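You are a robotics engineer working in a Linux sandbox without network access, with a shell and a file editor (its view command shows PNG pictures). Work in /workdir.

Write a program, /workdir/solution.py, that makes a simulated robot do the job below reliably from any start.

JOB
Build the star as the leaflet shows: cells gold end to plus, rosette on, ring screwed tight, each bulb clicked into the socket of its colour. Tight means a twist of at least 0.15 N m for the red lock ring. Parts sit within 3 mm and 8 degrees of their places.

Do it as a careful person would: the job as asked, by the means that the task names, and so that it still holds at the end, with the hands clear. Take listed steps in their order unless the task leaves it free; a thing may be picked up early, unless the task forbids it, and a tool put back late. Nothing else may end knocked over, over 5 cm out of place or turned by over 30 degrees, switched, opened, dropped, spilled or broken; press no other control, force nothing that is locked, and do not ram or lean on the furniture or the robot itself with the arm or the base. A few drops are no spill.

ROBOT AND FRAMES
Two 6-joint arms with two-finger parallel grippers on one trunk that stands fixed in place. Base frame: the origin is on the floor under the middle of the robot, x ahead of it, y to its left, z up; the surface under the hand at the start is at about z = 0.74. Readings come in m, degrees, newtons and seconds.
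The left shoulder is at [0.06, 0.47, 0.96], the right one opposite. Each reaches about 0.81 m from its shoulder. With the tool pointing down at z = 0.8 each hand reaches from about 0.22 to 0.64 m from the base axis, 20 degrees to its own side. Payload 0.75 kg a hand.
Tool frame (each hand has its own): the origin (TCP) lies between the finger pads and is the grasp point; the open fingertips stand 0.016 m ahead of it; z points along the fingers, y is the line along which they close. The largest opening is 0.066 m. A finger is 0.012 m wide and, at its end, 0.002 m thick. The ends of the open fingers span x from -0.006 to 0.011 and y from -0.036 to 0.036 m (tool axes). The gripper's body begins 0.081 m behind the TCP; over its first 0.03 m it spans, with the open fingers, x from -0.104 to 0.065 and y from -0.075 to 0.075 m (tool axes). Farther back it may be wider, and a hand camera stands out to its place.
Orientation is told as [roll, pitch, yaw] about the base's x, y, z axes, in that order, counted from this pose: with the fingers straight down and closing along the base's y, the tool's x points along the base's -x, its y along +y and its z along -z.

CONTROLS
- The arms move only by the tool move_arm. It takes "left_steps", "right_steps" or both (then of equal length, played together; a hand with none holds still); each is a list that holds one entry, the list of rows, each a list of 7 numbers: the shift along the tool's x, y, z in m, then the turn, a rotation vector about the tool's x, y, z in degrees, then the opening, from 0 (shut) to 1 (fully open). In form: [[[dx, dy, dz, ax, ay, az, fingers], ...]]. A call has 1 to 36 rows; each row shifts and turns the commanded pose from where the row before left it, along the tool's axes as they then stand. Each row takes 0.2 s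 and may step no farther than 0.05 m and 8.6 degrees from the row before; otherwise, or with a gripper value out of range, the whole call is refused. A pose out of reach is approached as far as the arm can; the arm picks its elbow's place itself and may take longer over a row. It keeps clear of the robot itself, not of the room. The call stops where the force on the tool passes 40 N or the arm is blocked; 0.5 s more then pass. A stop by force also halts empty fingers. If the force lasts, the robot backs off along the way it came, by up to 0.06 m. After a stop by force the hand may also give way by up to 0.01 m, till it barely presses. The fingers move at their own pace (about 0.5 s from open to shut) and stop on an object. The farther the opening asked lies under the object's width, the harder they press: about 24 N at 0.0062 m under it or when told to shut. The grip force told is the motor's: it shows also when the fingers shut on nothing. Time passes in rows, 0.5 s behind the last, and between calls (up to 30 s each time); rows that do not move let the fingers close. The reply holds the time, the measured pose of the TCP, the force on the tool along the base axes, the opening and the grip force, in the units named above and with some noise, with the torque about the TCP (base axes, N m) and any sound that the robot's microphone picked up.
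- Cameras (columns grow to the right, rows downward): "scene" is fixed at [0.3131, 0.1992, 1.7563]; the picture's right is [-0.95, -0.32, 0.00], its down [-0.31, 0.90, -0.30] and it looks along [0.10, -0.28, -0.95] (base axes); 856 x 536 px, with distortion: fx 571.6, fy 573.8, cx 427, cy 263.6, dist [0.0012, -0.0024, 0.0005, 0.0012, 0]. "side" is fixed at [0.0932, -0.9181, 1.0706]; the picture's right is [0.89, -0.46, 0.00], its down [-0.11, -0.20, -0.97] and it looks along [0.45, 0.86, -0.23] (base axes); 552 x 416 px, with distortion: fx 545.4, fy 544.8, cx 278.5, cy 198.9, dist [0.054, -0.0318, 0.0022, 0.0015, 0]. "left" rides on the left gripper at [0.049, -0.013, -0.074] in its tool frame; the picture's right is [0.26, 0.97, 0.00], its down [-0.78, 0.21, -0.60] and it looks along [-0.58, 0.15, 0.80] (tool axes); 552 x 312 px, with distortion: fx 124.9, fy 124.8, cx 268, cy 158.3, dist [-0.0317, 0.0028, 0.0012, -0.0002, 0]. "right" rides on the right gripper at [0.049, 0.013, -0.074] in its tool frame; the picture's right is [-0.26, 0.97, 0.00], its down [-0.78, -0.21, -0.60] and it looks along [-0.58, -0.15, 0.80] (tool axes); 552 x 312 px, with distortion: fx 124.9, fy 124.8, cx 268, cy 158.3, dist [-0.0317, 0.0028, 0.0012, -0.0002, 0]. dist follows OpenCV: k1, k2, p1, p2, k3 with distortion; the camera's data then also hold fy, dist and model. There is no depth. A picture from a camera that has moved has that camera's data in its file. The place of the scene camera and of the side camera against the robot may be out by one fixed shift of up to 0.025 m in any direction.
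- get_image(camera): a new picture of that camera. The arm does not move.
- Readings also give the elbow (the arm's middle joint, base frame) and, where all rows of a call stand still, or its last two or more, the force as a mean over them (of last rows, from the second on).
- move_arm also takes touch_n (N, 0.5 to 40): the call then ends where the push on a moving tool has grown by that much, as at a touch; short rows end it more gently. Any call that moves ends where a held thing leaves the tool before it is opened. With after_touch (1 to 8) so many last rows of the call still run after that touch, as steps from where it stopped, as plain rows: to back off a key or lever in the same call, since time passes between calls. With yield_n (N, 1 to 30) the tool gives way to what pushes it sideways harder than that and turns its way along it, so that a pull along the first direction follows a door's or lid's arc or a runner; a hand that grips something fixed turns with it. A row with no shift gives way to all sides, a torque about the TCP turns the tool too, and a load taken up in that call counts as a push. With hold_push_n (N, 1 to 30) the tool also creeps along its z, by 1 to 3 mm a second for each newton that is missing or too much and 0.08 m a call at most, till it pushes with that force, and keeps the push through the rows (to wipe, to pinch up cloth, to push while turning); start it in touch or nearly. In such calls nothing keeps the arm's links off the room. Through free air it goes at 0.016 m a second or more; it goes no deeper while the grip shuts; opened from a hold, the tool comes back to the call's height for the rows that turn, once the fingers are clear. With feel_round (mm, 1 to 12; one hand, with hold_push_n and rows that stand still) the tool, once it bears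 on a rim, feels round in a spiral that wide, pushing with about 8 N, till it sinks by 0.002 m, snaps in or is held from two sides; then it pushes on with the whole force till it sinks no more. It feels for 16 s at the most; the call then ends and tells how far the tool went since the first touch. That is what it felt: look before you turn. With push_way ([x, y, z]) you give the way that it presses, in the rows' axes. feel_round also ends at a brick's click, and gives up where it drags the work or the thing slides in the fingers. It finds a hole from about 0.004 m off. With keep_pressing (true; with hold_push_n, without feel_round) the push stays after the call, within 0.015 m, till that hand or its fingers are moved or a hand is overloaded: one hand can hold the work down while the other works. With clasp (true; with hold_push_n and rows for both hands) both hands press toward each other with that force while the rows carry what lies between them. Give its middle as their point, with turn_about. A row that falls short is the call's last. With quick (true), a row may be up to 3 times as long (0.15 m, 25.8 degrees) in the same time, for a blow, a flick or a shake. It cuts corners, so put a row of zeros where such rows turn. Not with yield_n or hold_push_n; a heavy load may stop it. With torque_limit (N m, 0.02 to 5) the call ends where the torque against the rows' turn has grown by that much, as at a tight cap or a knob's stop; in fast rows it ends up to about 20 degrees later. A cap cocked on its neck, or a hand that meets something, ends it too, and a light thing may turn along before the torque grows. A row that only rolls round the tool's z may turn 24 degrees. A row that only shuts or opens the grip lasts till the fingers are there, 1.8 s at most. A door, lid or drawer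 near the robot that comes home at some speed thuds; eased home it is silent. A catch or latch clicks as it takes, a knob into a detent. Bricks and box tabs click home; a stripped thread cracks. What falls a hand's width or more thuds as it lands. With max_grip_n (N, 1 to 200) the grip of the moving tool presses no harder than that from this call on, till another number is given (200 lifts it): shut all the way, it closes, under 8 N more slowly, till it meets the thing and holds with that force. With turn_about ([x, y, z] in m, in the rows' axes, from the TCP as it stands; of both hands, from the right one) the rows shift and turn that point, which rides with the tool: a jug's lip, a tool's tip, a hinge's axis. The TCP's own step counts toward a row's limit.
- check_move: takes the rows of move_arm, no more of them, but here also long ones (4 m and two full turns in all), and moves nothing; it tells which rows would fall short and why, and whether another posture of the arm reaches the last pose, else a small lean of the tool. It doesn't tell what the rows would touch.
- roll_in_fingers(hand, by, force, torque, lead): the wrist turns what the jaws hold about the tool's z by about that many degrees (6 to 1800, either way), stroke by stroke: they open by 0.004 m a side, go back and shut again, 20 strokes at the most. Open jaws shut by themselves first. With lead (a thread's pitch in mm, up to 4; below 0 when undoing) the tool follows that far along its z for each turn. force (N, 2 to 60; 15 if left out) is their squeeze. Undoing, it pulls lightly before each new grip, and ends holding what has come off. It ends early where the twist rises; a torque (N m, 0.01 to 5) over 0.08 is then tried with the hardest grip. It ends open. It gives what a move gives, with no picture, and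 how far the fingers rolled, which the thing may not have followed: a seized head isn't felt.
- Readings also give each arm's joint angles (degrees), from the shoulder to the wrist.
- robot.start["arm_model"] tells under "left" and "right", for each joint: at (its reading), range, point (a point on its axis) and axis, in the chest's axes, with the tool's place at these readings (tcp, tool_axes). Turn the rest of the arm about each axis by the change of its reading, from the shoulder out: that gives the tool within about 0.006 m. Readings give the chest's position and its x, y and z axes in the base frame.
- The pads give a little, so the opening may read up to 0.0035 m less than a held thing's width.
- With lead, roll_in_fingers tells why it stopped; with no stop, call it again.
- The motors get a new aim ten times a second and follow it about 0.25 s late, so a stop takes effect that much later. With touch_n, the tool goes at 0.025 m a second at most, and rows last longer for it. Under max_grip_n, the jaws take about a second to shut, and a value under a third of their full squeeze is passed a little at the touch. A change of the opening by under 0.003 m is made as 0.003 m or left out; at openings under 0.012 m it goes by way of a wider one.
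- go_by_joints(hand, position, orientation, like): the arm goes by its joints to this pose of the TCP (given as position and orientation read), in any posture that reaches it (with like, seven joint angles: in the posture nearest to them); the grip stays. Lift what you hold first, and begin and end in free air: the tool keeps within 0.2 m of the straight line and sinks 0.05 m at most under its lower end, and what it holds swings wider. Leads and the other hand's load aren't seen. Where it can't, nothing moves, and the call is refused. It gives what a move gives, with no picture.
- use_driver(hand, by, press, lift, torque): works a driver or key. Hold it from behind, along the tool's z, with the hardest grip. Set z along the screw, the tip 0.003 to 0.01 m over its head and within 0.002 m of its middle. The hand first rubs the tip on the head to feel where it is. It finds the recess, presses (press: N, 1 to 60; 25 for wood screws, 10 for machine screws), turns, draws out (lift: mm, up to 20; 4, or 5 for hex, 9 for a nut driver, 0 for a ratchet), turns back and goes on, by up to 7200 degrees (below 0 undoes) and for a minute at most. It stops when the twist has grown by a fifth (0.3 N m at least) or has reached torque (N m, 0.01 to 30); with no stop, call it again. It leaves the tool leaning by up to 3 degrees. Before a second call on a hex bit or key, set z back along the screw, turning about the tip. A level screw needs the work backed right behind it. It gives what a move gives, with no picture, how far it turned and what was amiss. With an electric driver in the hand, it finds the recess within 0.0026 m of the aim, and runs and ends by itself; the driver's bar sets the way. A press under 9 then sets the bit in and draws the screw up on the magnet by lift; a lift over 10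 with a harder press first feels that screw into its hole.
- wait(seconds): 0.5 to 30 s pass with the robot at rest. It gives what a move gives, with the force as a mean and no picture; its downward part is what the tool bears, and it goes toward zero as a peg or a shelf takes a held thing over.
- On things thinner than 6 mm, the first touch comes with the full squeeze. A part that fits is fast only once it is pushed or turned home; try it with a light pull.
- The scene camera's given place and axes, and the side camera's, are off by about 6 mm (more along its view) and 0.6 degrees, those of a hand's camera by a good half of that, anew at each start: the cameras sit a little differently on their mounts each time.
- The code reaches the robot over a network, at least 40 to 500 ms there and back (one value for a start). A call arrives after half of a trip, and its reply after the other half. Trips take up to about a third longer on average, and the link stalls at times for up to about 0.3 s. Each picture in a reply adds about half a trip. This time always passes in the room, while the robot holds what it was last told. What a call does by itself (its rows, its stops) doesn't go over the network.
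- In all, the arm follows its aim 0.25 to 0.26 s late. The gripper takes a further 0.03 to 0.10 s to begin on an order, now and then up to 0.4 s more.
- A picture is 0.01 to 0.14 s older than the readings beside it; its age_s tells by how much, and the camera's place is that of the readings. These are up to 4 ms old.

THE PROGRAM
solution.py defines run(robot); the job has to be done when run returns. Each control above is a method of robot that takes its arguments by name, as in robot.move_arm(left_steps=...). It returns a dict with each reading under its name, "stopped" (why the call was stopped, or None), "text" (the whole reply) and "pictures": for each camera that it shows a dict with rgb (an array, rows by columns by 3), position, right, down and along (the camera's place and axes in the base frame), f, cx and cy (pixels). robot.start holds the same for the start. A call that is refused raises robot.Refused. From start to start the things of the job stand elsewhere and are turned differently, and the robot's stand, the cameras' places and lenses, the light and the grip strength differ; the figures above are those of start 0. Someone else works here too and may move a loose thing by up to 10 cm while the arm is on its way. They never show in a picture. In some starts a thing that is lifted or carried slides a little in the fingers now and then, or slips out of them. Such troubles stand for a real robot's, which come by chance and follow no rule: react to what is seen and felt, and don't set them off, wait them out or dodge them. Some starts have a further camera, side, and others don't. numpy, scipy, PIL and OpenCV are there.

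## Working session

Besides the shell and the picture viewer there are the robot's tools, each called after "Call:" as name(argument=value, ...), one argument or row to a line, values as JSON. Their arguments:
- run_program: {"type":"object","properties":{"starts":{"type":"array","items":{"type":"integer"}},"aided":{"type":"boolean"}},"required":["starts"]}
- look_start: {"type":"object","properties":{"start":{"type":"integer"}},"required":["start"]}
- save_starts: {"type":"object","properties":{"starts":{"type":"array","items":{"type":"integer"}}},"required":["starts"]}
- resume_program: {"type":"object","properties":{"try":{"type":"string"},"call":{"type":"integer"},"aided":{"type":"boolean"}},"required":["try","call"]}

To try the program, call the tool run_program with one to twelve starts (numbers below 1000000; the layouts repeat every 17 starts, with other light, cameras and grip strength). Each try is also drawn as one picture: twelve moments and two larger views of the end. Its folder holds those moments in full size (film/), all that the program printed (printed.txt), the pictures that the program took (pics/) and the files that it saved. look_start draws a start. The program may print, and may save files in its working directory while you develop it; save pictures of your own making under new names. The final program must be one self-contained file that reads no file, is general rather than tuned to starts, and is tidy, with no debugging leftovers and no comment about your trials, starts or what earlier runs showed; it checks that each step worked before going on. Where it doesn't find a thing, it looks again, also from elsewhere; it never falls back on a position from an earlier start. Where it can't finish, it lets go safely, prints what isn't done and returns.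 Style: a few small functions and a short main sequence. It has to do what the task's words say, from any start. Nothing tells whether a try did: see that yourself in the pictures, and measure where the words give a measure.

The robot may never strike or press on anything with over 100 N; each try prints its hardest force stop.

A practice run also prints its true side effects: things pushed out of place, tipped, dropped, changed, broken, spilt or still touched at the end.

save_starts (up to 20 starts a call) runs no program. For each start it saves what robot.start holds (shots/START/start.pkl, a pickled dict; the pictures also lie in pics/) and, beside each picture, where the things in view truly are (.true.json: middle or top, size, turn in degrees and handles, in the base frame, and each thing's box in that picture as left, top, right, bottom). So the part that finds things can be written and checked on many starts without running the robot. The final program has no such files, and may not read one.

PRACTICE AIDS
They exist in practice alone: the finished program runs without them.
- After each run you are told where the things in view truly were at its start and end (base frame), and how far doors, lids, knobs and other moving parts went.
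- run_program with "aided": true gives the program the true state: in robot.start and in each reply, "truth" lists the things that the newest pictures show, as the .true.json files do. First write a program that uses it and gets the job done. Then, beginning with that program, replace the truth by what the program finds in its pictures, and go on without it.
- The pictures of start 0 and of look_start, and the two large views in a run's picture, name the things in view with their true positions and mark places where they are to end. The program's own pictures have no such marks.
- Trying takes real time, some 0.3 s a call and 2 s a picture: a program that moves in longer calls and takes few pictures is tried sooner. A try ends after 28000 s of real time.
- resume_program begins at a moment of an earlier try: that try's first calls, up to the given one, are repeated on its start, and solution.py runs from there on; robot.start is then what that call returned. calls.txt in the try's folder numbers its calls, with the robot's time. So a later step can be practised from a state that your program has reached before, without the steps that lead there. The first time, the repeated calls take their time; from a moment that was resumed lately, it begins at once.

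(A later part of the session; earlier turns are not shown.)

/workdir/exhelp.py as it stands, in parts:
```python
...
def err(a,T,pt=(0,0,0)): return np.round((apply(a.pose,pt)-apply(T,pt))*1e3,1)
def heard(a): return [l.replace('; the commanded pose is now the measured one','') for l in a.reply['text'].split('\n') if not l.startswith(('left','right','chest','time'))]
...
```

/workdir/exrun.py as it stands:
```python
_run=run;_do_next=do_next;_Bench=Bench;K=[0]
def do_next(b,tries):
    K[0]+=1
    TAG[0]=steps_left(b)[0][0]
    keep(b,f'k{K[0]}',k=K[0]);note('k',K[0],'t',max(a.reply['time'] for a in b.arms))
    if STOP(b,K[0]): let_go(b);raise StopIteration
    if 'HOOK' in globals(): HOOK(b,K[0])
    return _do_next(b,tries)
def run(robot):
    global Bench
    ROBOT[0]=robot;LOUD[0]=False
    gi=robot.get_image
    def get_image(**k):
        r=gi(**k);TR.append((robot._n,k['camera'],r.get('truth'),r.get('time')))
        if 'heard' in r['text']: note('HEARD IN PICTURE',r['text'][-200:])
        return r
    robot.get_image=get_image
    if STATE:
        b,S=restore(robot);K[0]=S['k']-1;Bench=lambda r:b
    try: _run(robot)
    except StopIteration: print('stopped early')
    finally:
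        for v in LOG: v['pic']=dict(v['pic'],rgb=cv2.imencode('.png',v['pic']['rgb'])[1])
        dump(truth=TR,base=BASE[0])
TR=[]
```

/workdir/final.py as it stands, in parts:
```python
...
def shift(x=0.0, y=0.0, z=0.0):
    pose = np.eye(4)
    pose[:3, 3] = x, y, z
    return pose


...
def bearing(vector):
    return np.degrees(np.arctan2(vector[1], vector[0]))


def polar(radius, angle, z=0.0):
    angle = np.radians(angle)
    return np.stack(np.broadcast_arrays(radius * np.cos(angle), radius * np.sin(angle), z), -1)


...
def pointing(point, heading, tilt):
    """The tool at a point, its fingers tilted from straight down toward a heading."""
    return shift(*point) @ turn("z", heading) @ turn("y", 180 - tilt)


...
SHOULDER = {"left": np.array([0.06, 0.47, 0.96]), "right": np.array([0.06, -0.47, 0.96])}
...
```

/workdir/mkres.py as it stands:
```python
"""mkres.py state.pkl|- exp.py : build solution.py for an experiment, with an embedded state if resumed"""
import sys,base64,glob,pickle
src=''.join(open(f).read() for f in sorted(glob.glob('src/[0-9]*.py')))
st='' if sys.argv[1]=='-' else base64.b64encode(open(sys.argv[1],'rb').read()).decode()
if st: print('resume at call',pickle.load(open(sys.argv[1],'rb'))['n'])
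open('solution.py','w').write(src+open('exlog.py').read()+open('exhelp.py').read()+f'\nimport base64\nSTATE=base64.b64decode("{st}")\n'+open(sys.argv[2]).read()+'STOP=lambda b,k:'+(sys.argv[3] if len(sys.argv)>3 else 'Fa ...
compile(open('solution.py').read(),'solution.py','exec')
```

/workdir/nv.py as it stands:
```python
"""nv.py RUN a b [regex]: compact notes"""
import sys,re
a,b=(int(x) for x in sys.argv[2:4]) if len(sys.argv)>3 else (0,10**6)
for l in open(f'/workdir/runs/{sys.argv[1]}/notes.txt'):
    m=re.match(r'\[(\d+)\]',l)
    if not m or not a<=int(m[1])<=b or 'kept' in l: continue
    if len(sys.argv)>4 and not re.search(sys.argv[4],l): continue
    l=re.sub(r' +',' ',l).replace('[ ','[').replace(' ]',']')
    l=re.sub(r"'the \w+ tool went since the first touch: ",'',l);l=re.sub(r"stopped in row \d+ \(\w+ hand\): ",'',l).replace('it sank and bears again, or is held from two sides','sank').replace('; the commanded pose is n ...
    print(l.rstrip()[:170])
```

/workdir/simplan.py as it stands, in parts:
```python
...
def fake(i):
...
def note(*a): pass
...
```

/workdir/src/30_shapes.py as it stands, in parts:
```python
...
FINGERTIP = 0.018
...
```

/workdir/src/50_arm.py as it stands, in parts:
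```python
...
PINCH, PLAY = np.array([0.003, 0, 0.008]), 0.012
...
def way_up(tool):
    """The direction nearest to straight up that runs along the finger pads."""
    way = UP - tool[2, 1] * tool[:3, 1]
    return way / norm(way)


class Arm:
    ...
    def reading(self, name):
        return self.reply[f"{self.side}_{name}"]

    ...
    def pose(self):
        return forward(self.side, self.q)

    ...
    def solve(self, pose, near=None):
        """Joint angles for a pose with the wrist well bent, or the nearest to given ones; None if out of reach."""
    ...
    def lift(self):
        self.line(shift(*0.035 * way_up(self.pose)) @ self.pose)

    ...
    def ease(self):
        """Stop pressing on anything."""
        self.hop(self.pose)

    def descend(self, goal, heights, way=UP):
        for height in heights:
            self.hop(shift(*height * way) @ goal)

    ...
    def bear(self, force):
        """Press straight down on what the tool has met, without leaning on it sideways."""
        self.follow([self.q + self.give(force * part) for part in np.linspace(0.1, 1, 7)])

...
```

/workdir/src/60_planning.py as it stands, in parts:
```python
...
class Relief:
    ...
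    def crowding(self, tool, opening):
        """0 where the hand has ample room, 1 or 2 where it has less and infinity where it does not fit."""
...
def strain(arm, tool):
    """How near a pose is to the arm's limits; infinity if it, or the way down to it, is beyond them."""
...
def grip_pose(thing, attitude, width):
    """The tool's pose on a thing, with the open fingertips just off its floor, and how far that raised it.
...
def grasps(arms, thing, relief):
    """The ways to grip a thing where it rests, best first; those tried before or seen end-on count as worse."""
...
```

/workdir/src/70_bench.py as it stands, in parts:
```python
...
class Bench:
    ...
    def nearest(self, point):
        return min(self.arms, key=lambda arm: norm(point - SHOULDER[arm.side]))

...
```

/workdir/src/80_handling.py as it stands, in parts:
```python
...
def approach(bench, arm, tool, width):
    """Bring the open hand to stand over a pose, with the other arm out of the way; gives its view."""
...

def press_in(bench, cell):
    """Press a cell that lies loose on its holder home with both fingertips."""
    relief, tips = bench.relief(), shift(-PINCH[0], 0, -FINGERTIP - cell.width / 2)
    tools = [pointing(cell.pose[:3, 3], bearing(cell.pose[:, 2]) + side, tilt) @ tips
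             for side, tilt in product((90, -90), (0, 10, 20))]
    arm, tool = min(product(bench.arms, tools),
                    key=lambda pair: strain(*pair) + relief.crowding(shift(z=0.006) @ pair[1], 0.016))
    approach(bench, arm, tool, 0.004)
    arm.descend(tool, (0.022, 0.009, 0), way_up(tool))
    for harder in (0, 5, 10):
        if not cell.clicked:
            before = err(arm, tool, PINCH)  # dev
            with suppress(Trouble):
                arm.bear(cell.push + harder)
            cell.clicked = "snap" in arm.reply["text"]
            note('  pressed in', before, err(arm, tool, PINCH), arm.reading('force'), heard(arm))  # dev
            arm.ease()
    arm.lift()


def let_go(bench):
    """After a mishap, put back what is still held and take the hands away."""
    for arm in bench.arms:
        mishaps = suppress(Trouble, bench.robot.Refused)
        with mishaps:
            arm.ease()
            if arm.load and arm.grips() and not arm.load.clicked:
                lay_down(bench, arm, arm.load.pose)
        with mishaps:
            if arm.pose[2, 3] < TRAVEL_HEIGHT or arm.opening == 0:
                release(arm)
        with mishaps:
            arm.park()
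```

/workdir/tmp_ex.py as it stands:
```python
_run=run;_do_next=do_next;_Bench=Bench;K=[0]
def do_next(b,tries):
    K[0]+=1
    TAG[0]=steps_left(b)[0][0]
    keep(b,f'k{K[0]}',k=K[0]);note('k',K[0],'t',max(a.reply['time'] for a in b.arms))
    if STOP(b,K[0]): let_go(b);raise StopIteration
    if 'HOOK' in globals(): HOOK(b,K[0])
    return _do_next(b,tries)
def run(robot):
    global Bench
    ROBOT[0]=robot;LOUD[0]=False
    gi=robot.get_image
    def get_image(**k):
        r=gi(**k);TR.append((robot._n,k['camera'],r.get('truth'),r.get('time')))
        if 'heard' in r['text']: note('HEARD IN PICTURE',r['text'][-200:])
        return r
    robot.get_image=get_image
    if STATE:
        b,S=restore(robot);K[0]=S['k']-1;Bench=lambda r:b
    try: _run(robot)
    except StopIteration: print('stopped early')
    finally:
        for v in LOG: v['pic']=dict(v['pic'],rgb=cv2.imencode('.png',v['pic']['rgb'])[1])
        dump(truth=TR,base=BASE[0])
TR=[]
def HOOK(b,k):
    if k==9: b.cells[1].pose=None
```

Call:
resume_program(
  try="050_start134",
  call=209,
  aided=true,
)

```text
start 134: the program ran to its end; ended at 467 s after 21 calls; force stops 0; side effects: none; picture: runs/059_start134/film.png
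truly, at the start (base frame, m): star frame middle [0.655, 0.074, 0.771], turned -91.0 degrees; gold rosette middle [0.74, 0.381, 0.746], turned 141.0 degrees; green bulb middle [0.372, -0.071, 0.751], turned -97.0 degrees; white bulb middle [0.411, -0.363, 0.751], turned -74.0 degrees; red bulb middle [0.589, -0.412, 0.751], turned -179.0 degrees; orange bulb middle [0.452, -0.061, 0.751], turned -88.0 degrees; blue bulb middle [0.402, -0.144, 0.751], turned -129.0 degrees; yellow bulb middle [0.456, -0.302, 0.751], turned -32.0 degrees; penlight cell middle [0.469, 0.103, 0.747], turned -102.0 degrees; penlight cell middle [0.457, 0.258, 0.753], turned 40.0 degrees; red lock ring middle [0.492, 0.423, 0.746], turned 108.0 degrees; cell rest middle [0.441, 0.214, 0.744], turned -125.0 degrees; bulb holder middle [0.56, -0.25, 0.749], turned -90.0 degrees
truly, at the end (base frame, m): star frame middle [0.41, -0.003, 0.771], turned -134.0 degrees; gold rosette middle [0.74, 0.381, 0.746], turned 141.0 degrees; green bulb middle [0.416, -0.236, 0.751], turned 125.0 degrees; white bulb middle [0.411, -0.363, 0.751], turned -74.0 degrees; red bulb middle [0.589, -0.412, 0.751], turned -179.0 degrees; orange bulb middle [0.499, -0.398, 0.751], turned 72.0 degrees; blue bulb middle [0.496, -0.479, 0.751], turned 88.0 degrees; yellow bulb middle [0.456, -0.302, 0.751], turned -32.0 degrees; penlight cell middle [0.429, -0.021, 0.765], turned -134.0 degrees; penlight cell middle [0.371, 0.035, 0.765], turned -134.0 degrees; red lock ring middle [0.492, 0.423, 0.746], turned 108.0 degrees
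stopped early
```

```bash
cd /workdir; python3 nv.py 059_start134 0 999;  python3 mkres.py runs/050_start134/k9.pkl exrun.py 'b.cells[1].seated or k>12'
```

```text
[209] k 10 t 432.3
[210] ===== fit the second cell
[213] close second cell 0.56 0.94 [-1.1 1. 0.1 1.5 0. -0.]
[213] seat [-1.1 1. 0.1 1.5 0. -0.] True True
[220] pressed in [0.9 -1.3 3.3] [-0.1 0.6 -1.7] [6.4, -10.5, 19.1] ['heard: snap']
[225] close second cell 0.69 0.8 [2. 0.8 -0.2 -0.2 -0.8 0.]
[225] seat [-0.9 -0.6 -0.8 -1.3 1.3 0.] True True
[225] k 11 t 456.5
resume at call 176
```

Call:
resume_program(
  try="050_start134",
  call=176,
  aided=true,
)

```text
start 134: the program ran to its end; ended at 426 s after 28 calls; force stops 0; side effects: none; picture: runs/060_start134/film.png
truly, at the start (base frame, m): star frame middle [0.655, 0.074, 0.771], turned -91.0 degrees; gold rosette middle [0.74, 0.381, 0.746], turned 141.0 degrees; green bulb middle [0.372, -0.071, 0.751], turned -97.0 degrees; white bulb middle [0.411, -0.363, 0.751], turned -74.0 degrees; red bulb middle [0.589, -0.412, 0.751], turned -179.0 degrees; orange bulb middle [0.452, -0.061, 0.751], turned -88.0 degrees; blue bulb middle [0.402, -0.144, 0.751], turned -129.0 degrees; yellow bulb middle [0.456, -0.302, 0.751], turned -32.0 degrees; penlight cell middle [0.469, 0.103, 0.747], turned -102.0 degrees; penlight cell middle [0.457, 0.258, 0.753], turned 40.0 degrees; red lock ring middle [0.492, 0.423, 0.746], turned 108.0 degrees; cell rest middle [0.441, 0.214, 0.744], turned -125.0 degrees; bulb holder middle [0.56, -0.25, 0.749], turned -90.0 degrees
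truly, at the end (base frame, m): star frame middle [0.421, -0.011, 0.771], turned -134.0 degrees; gold rosette middle [0.74, 0.381, 0.746], turned 141.0 degrees; green bulb middle [0.416, -0.236, 0.751], turned 125.0 degrees; white bulb middle [0.411, -0.363, 0.751], turned -74.0 degrees; red bulb middle [0.589, -0.412, 0.751], turned -179.0 degrees; orange bulb middle [0.499, -0.398, 0.751], turned 72.0 degrees; blue bulb middle [0.496, -0.479, 0.751], turned 88.0 degrees; yellow bulb middle [0.456, -0.302, 0.751], turned -32.0 degrees; penlight cell middle [0.44, -0.029, 0.765], turned -133.0 degrees; penlight cell middle [0.381, 0.026, 0.765], turned -134.0 degrees; red lock ring middle [0.492, 0.423, 0.746], turned 108.0 degrees
stopped early
```

```bash
cd /workdir; python3 nv.py 060_start134 0 999; printf 'def HOOK(b,k):\n    if k==9: b.cells[1].pose=None\n' | cat exrun.py - > tmp_ex.py; python3 mkres.py runs/050_start134/k9.pkl tmp_ex.py 'b.cells[1].seated or k>12'
```

```text
[176] k 9 t 377.1
[178] ===== fit the second cell
[178] plan second cell 2.8
[178] grip second cell left (180, 0, 0) 0.014 2.0
[181] close second cell 0.39 0.68 [-0.4 -2.2 -3.7 3.2 0.4 -0.]
[184] down [0.1 -0.4 1.5] [-29. 37. 96. 0. 48. 111.] [0.4, 0.5, 6.1]
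[187] close second cell 0.54 0.92 [-3.2 -0.3 -0.3 -1.1 9.3 -0.]
[187] carry 1.3 [380. 23.9 763.7]
[190] close second cell 0.61 0.96 [-0.9 0.1 0.2 -0.1 0.4 0.]
[190] hover [-0.6 0.3 -0. -0.2 0.1 -0.2]
[193] in [1. -0.6 6.2]
[195] pressed [1.5 -0.5 4.3] [0.1 1.1 -1.3] True [0.0, -1.3, 13.9] ['heard: snap']
[199] close second cell 0.67 0.87 [1.3 -0.3 -0.6 1.8 1. -0.]
[199] seat [1.3 -0.3 -0.6 1.8 1. -0.] True True
[199] k 10 t 416.2
resume at call 176
```

Call:
resume_program(
  try="050_start134",
  call=176,
  aided=true,
)

```text
start 134: the program ran to its end; ended at 425 s after 27 calls; force stops 0; side effects: none; picture: runs/061_start134/film.png
truly, at the start (base frame, m): star frame middle [0.655, 0.074, 0.771], turned -91.0 degrees; gold rosette middle [0.74, 0.381, 0.746], turned 141.0 degrees; green bulb middle [0.372, -0.071, 0.751], turned -97.0 degrees; white bulb middle [0.411, -0.363, 0.751], turned -74.0 degrees; red bulb middle [0.589, -0.412, 0.751], turned -179.0 degrees; orange bulb middle [0.452, -0.061, 0.751], turned -88.0 degrees; blue bulb middle [0.402, -0.144, 0.751], turned -129.0 degrees; yellow bulb middle [0.456, -0.302, 0.751], turned -32.0 degrees; penlight cell middle [0.469, 0.103, 0.747], turned -102.0 degrees; penlight cell middle [0.457, 0.258, 0.753], turned 40.0 degrees; red lock ring middle [0.492, 0.423, 0.746], turned 108.0 degrees; cell rest middle [0.441, 0.214, 0.744], turned -125.0 degrees; bulb holder middle [0.56, -0.25, 0.749], turned -90.0 degrees
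truly, at the end (base frame, m): star frame middle [0.421, -0.011, 0.771], turned -134.0 degrees; gold rosette middle [0.74, 0.381, 0.746], turned 141.0 degrees; green bulb middle [0.416, -0.236, 0.751], turned 125.0 degrees; white bulb middle [0.411, -0.363, 0.751], turned -74.0 degrees; red bulb middle [0.589, -0.412, 0.751], turned -179.0 degrees; orange bulb middle [0.499, -0.398, 0.751], turned 72.0 degrees; blue bulb middle [0.496, -0.479, 0.751], turned 88.0 degrees; yellow bulb middle [0.456, -0.302, 0.751], turned -32.0 degrees; penlight cell middle [0.44, -0.029, 0.765], turned -133.0 degrees; penlight cell middle [0.382, 0.027, 0.765], turned -133.0 degrees; red lock ring middle [0.492, 0.423, 0.746], turned 108.0 degrees
stopped early
```

```bash
cd /workdir; python3 nv.py 061_start134 0 999
```

```text
[176] k 9 t 377.1
[178] ===== fit the second cell
[178] plan second cell 2.7
[178] grip second cell left (0, 0, 0) 0.014 2.0
[181] close second cell 0.56 0.87 [2. -0.6 -1.4 2.8 3.2 0.]
[184] down [0.7 -0.4 0.7] [-28. 37. 95. 0. 48. -66.] [2.9, -1.9, 3.8]
[187] close second cell 0.44 0.87 [-3.3 0.3 -0.3 -0.3 3. 0.]
[187] carry 1.3 [380. 23.9 763.6]
[189] close second cell 0.41 0.85 [1.5 0.2 0.1 0.7 -0.2 0.]
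[189] hover [-0.4 1. 0.4 -0.1 0.1 -0.3]
[192] in [0.7 0.3 7.4]
[194] pressed [0.9 -0.1 5.7] [-0. 1.1 0.9] True [-2.3, 1.3, 14.8] ['heard: snap']
[198] close second cell 0.61 0.87 [4.8 0.5 1.6 0.3 -3.8 0.]
[198] seat [4.8 0.5 1.6 0.3 -3.8 0.] True True
[198] k 10 t 413.2
```

```bash
cd /workdir; python3 - <<'EOF'
def sub(f,a,b):
    s=open(f).read();assert s.count(a)==1,(f,a,s.count(a));open(f,'w').write(s.replace(a,b))
H='src/80_handling.py'
s=open(H).read();a=s.index('def press_in');b=s.index('def let_go')
s=s[:a]+'''def press_in(bench, cell):
    """Press a cell that lies loose on its holder with both fingertips, until it clicks or is all the way down."""
    seat, relief = bench.star.pose @ cell.seat, bench.relief(cell)
    tools = [pointing(seat[:3, 3], bearing(seat[:, 2]) + side, tilt) @ shift(-PINCH[0], 0, -FINGERTIP - cell.width / 2)
             for side, tilt in product((90, -90), (0, 10, 20))]
    arm, tool = min(product(bench.arms, tools), key=lambda pair: strain(*pair) + relief.crowding(pair[1], 0.016))
    approach(bench, arm, tool, 0.004)
    arm.descend(tool, (0.022, 0.009, 0.002), way_up(tool))
    for harder in (0, 5, 10):
        if not cell.clicked:
            before = err(arm, tool, PINCH)  # dev
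            with suppress(Trouble):
                arm.bear(cell.push + harder)
            cell.clicked = "snap" in arm.reply["text"] or (arm.pose - tool)[2, 3] < 0.001
            note('  pressed in', before, err(arm, tool, PINCH), arm.reading('force'), heard(arm))  # dev
            arm.ease()
    arm.lift()


'''+s[b:]
open(H,'w').write(s)
EOF
cat > t9.py <<'EOF'
from simplan import *
rng=np.random.default_rng(0);tot=[]
R=lambda p:min(norm((p-S)[:2]) for S in SHOULDER.values())
for i in range(17):
    b=fake(i);p=b.star.pose[:3,3];d=np.array([R(p+polar(rng.uniform(.05,.1),rng.uniform(0,360))) for _ in range(2000)])
    lf=[t for t in tr(i) if t['name']=='leaflet']
    print(i,p.round(2)[:2],round(R(p),3),(d>.745).mean().round(2),lf and (lf[0]['centre'],lf[0]['size']));tot.append((d>.745).mean())
print(np.mean(tot))
b=fake(3);a=b.nearest(b.star.pose[:3,3]);h=bearing(b.star.pose[:3,3]-SHOULDER[a.side])
for d in np.arange(.71,.78,.01):
    b.star.pose[:2,3]=(SHOULDER[a.side]+polar(d,h))[:2];g=grasps(b.arms,b.star,b.relief());print(round(d,2),b.star.pose[:2,3],g and (g[0].cost,g[0].attitude,g[0].arm.solve(grip_pose(b.star,g[0].attitude,.026)[0]).round()))
EOF
python3 t9.py
```

```text
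0 [ 0.59 -0.05] 0.679 0.09 []
1 [0.59 0.08] 0.656 0.03 []
2 [ 0.53 -0.03] 0.644 0.0 []
3 [ 0.46 -0.04] 0.592 0.0 []
4 [ 0.5  -0.01] 0.637 0.0 []
5 [0.62 0.11] 0.663 0.05 []
6 [ 0.59 -0.05] 0.67 0.06 []
7 [ 0.64 -0.11] 0.686 0.18 []
8 [0.64 0.1 ] 0.689 0.2 []
9 [0.63 0.12] 0.671 0.09 []
10 [ 0.6 -0.1] 0.652 0.01 []
11 [0.56 0.  ] 0.685 0.02 []
12 [ 0.58 -0.08] 0.652 0.02 []
13 [ 0.59 -0.02] 0.695 0.08 []
14 [0.6  0.03] 0.698 0.14 []
15 [0.64 0.07] 0.703 0.28 []
16 [0.56 0.05] 0.653 0.0 []
0.07361764705882352
0.71 [0.54 0.05] (np.float64(1.25), (300, 25, 0), array([-38.,  54.,  56., -12.,  47.,  28.]))
0.72 [0.55 0.06] (np.float64(1.25), (300, 25, 0), array([-37.,  55.,  55., -13.,  48.,  30.]))
0.73 [0.56 0.06] (np.float64(1.25), (300, 25, 0), array([-36.,  55.,  55., -13.,  48.,  31.]))
0.74 [0.56 0.07] (np.float64(1.25), (300, 25, 0), array([-35.,  55.,  54., -14.,  49.,  32.]))
0.75 [0.57 0.08] (np.float64(1.25), (300, 25, 0), array([-34.,  56.,  53., -14.,  49.,  33.]))
0.76 [0.58 0.09] (np.float64(1.25), (300, 25, 0), array([-33.,  56.,  52., -14.,  50.,  34.]))
0.77 [0.58 0.09] (np.float64(1.25), (300, 25, 0), array([-32.,  56.,  51., -15.,  51.,  35.]))
0.78 [0.59 0.1 ] (np.float64(1.25), (300, 25, 0), array([-31.,  57.,  50., -15.,  51.,  36.]))
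```

```bash
cd /workdir && ls && wc -l src/*.py
```

```text
a.pkl
a.txt
b.pkl
b.txt
build.py
cal0.pkl
cal0.py
dev.py
e1.py
e10.py
e11.py
e12.py
e13.py
e14.py
e15.py
e16.py
e17.py
e18.py
e19.py
e2.py
e20.py
e21.py
e22.py
e23.py
e24.py
e25.py
e26.py
e3.py
e4.py
e5.py
e6.py
e7.py
e8.py
e9.py
ev.py
ev2.py
ev3.py
exhelp.py
exlog.py
exparm.py
exrun.py
final.py
fing.py
held.pkl
hv.py
ih.py
ih2.py
inhand.pkl
kin.py
lay.py
le.py
lib0.py
mkres.py
mv.py
nv.py
pics
res.pkl
runs
sends.py
shots
simplan.py
solution.py
sp_a.txt
sp_b.txt
sp_new.txt
sp_old.txt
spsum.py
src
src_old1
src_old2
src_old3
src_old4
src_old5
src_old6
src_old7
src_old8
start0
sv.py
t.py
t2.py
t3.py
t4.py
t5.py
t6.py
t7.py
t8.py
t9.py
tmp_ex.py
v
vis0.py
  125 src/10_geometry.py
  177 src/20_vision.py
  196 src/30_shapes.py
  117 src/40_finding.py
  299 src/50_arm.py
  249 src/60_planning.py
   99 src/70_bench.py
  230 src/80_handling.py
  194 src/90_job.py
 1686 total
```

```bash
cd /workdir && cat src/90_job.py
```

```text
# --------------------------------------------------------------------- job

# A plan that costs more than this is weighed against a detour.
EASY = 7.0
# The twist, as it reads, at which the ring is well over the 0.15 N m asked.
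TIGHT = 0.35


def get_ready(bench):
    for arm in bench.arms:
        arm.park()
        if not arm.find_mount():
            raise Trouble(f"the {arm.side} camera does not show the fingers")
    bench.calibrate()


def move_aside(bench, part, plan):
    if plan.grasp is None:
        return nudge(bench, part)
    pick(bench, part, plan.grasp)
    lay_down(bench, plan.grasp.arm, plan.target)


def slide_star(bench):
    """Slide the star, by its post, to where the hands reach all of it; a part in its way is moved first instead."""
    star, loose = bench.star, [part for part in bench.parts if not part.seated]
    path = plan_slide(star, bench.blocks, loose)
    blocking = in_the_way(loose, swept(path, 0.016))
    note('slide', mm(to_step(path[0]))[[0, 1, 5]], mm(to_step(path[-1]))[[0, 1, 5]], [p.name for p in blocking + in_the_way(bench.blocks, swept(path, 0.008))])  # dev
    if blocking:
        part = max(blocking, key=lambda part: len(grasps(bench.arms, part, bench.relief())))
        plan = plan_detour(bench.arms, part, star.at(path[-1]), bench.relief(part), bench.bare & ~swept(path, 0.02))
        return move_aside(bench, part, plan)
    star.width = bench.ring.width if bench.ring.seated else star.width
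    star.floor = HUB_TOP + 0.003 if bench.rosette.seated else star.floor
    steps = [pose @ inv(path[0]) for pose in path]
    costs = {grasp: grasp.cost + max(strain(grasp.arm, step @ grip_pose(star, grasp.attitude, star.width)[0])
                                     for step in steps[3::6]) for grasp in grasps(bench.arms, star, bench.relief())}
    if min(costs.values(), default=np.inf) == np.inf:
        raise Trouble("the star frame is out of reach")
    grasp = min(costs, key=costs.get)
    grip(bench, star, grasp)
    grasp.arm.follow(grasp.arm.path_through([step @ grasp.arm.pose for step in steps]))
    grasp.arm.ease()
    release(grasp.arm)
    star.pose = path[-1]
    bench.calibrate()
    bench.home = path[-1]
    bench.bulbs[1:] = sorted(bench.bulbs[1:], key=lambda bulb: -gap(star.pose @ bulb.seat, shift(*SHOULDER["right"])))
    note('slid', mm(to_step(inv(path[-1]) @ star.pose)));residuals(bench)  # dev


def check_seat(bench, part, view):
    """Look whether a part is on its seat, and note whether it is fast there."""
    seat = bench.star.pose @ part.seat
    pose = measure_closely(view, part, seat, slack(seat, 0.004, 0.003, 4))
    there = pose is not None and norm((pose - seat)[:3, 3]) < 0.01 or part.clicked and shows(view, part, seat)
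    note('  seat', pose is not None and mm(to_step(inv(seat) @ pose)), shows(view, part, seat), there)  # dev
    part.seated = there and (part.clicked or part.bore > 0)
    part.pose = seat if part.seated else pose if there else None


def search(bench, part):
    """Look for a part with the hand cameras, on its seat and over the table, and then near the post."""
    seat = bench.star.pose @ part.seat
    arm = bench.nearest(seat[:3, 3])
    lookout = pointing(seat[:3, 3] + 0.03 * UP, bearing(seat[:3, 3] - SHOULDER[arm.side]), 15)
    view = approach(bench, arm, lookout, 0.05)
    check_seat(bench, part, view)
    if part.pose is None and part.bore and shows(view, part, seat):
        pat(bench, arm, part)
        check_seat(bench, part, approach(bench, arm, lookout, 0.05))
    if part in bench.cells and not part.seated and shows(view, part, part.pose):
        press_in(bench, part)
        check_seat(bench, part, approach(bench, arm, lookout, 0.05))
    for arm, (reach, heading) in product(bench.arms, ((0.45, -55), (0.45, -25), (0.4, 5), (0.3, -80))):
        if part.pose is None:
            heading *= np.sign(SHOULDER[arm.side][1])
            lookout = pointing(SHOULDER[arm.side] + polar(reach, heading), heading, 0)
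            bench.locate(approach(bench, arm, lookout, 0.05), part)
    if part.pose is None:
        bench.locate(bench.overview(), part, hub=0.02)
    if part.pose is None:
        raise Trouble(f"the {part.name} is not to be seen")


def install(part, bench):
    """Fit a part; if no grip will do for that, bring it to a better place on the table instead."""
    if part.pose is None or gap(part.pose, bench.star.pose @ part.seat) < 0.02:
        search(bench, part)
    if part.seated:
        return
    relief = bench.relief(part)
    plan = plan_fitting(bench.arms, part, bench.star, relief)
    note('plan', part.name, round(plan.cost, 1))  # dev
    if plan.cost > EASY:
        detour = plan_detour(bench.arms, part, bench.star, relief, bench.bare)
        note('detour', round(detour.cost, 1))  # dev
        if detour.cost <= plan.cost:
            return move_aside(bench, part, detour)
    pick(bench, part, plan.grasp)
    push_home(bench, plan.grasp.arm)
    check_seat(bench, part, plan.grasp.arm.look())
    if not part.seated:
        raise Trouble(f"the {part.name} is not fast on its seat")


def grip_ring(bench, arm, heading):
    """Measure the ring on the post and grip it with the fingertips clear of the rosette; gives its height."""
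    star, ring = bench.star, bench.ring
    view = approach(bench, arm, pointing(star.pose[:3, 3] + (POST_TOP + FINGERTIP) * UP, heading, 0), ring.width)
    confirm(view, star)
    bench.set_star(star.pose)
    home = star.pose @ shift(z=HUB_TOP)
    pose = measure_closely(view, ring, shift(z=0.004) @ home, slack(home, level=0.001, height=0.006))
    if not shows(view, ring, pose):
        ring.seated, ring.pose = False, None
        raise Trouble("the ring is not to be seen on the post")
    height = (pose - home)[2, 3]
    arm.descend(pointing(home[:3, 3] + (max(height, 0) + 0.006 + FINGERTIP) * UP, heading, 0), (0.022, 0.009, 0))
    arm.fingers(0)
    note('  ring', round(height * 1e3, 1), mm(to_step(inv(ring.pose) @ arm.pose))[:3], arm.reading('finger_force'))  # dev
    if not arm.grips():
        raise Trouble("the fingers found no hold on the ring")
    return height


def twist_tight(arm):
    """Bear on the ring, so that the star stays, and twist in small steps; tells whether it got tight."""
    arm.bear(15)
    twists = []
    while len(twists) < 8 and not (len(twists) > 1 and min(twists[-2:]) > TIGHT):
        arm.roll([1.5, 1, 0, 0])
        twists.append(arm.twist())
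    note('  twists', np.round(twists, 2), mm(to_step(arm.pose))[:3], arm.reading('force'), heard(arm))  # dev
    return min(twists[-2:]) > TIGHT


def tighten(bench):
    """Screw the ring down in strokes of the wrist until it is tight."""
    post = bench.star.pose[:3, 3]
    arm = bench.nearest(post)
    for _ in range(9):
        height = grip_ring(bench, arm, bearing(post - SHOULDER[arm.side]) + 135)
        arm.bear(3)
        free = arm.roll([10] * 27, torque_limit=0.1)
        note('  stroke', mm(to_step(inv(bench.ring.pose) @ arm.pose))[:3], arm.q[5].round(), round(arm.twist(), 2), heard(arm))  # dev
        bench.tight = not free and twist_tight(arm) and height < 0.005
        arm.ease()
        release(arm)
        if bench.tight:
            bench.ring.seat = shift(z=HUB_TOP)
            return
        arm.roll([(-135 - arm.read_q[5]) / 14] * 14)
    raise Trouble("the ring does not get tight")


def steps_left(bench):
    """What is still to do, in the leaflet's order, as pairs of a description and a function."""
    def fitting(*parts):
        return [(f"fit the {part.name}", partial(install, part)) for part in parts if not part.seated]

    steps = fitting(*bench.cells, bench.rosette, bench.ring)
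    steps += [("tighten the ring", tighten)] * (not bench.tight) + fitting(*bench.bulbs)
    if steps and (bench.home is None or gap(bench.star.pose, bench.home) > 0.04):
        steps.insert(0, ("slide the star into reach", slide_star))
    return [("calibrate the arms", get_ready)] * (not bench.stars) + steps


def do_next(bench, tries):
    """Look at the table and do the next step, with a word about any mishap."""
    name = steps_left(bench)[0][0]
    try:
        if bench.stars:
            bench.survey()
        name, step = steps_left(bench)[0]
        note('=====', name)  # dev
        step(bench)
    except (Trouble, bench.robot.Refused) as trouble:
        print(f"While trying to {name}: {trouble}.")
        note('TROUBLE', trouble)  # dev
        let_go(bench)
    tries[name] += 1


def run(robot):
    bench, tries = Bench(robot), Counter()
    while steps_left(bench) and max(tries.values(), default=0) < 12:
        do_next(bench, tries)
    let_go(bench)
    left = ", ".join(name for name, _ in steps_left(bench))
    print(f"Not done: {left}." if left else "The star is built.")
```

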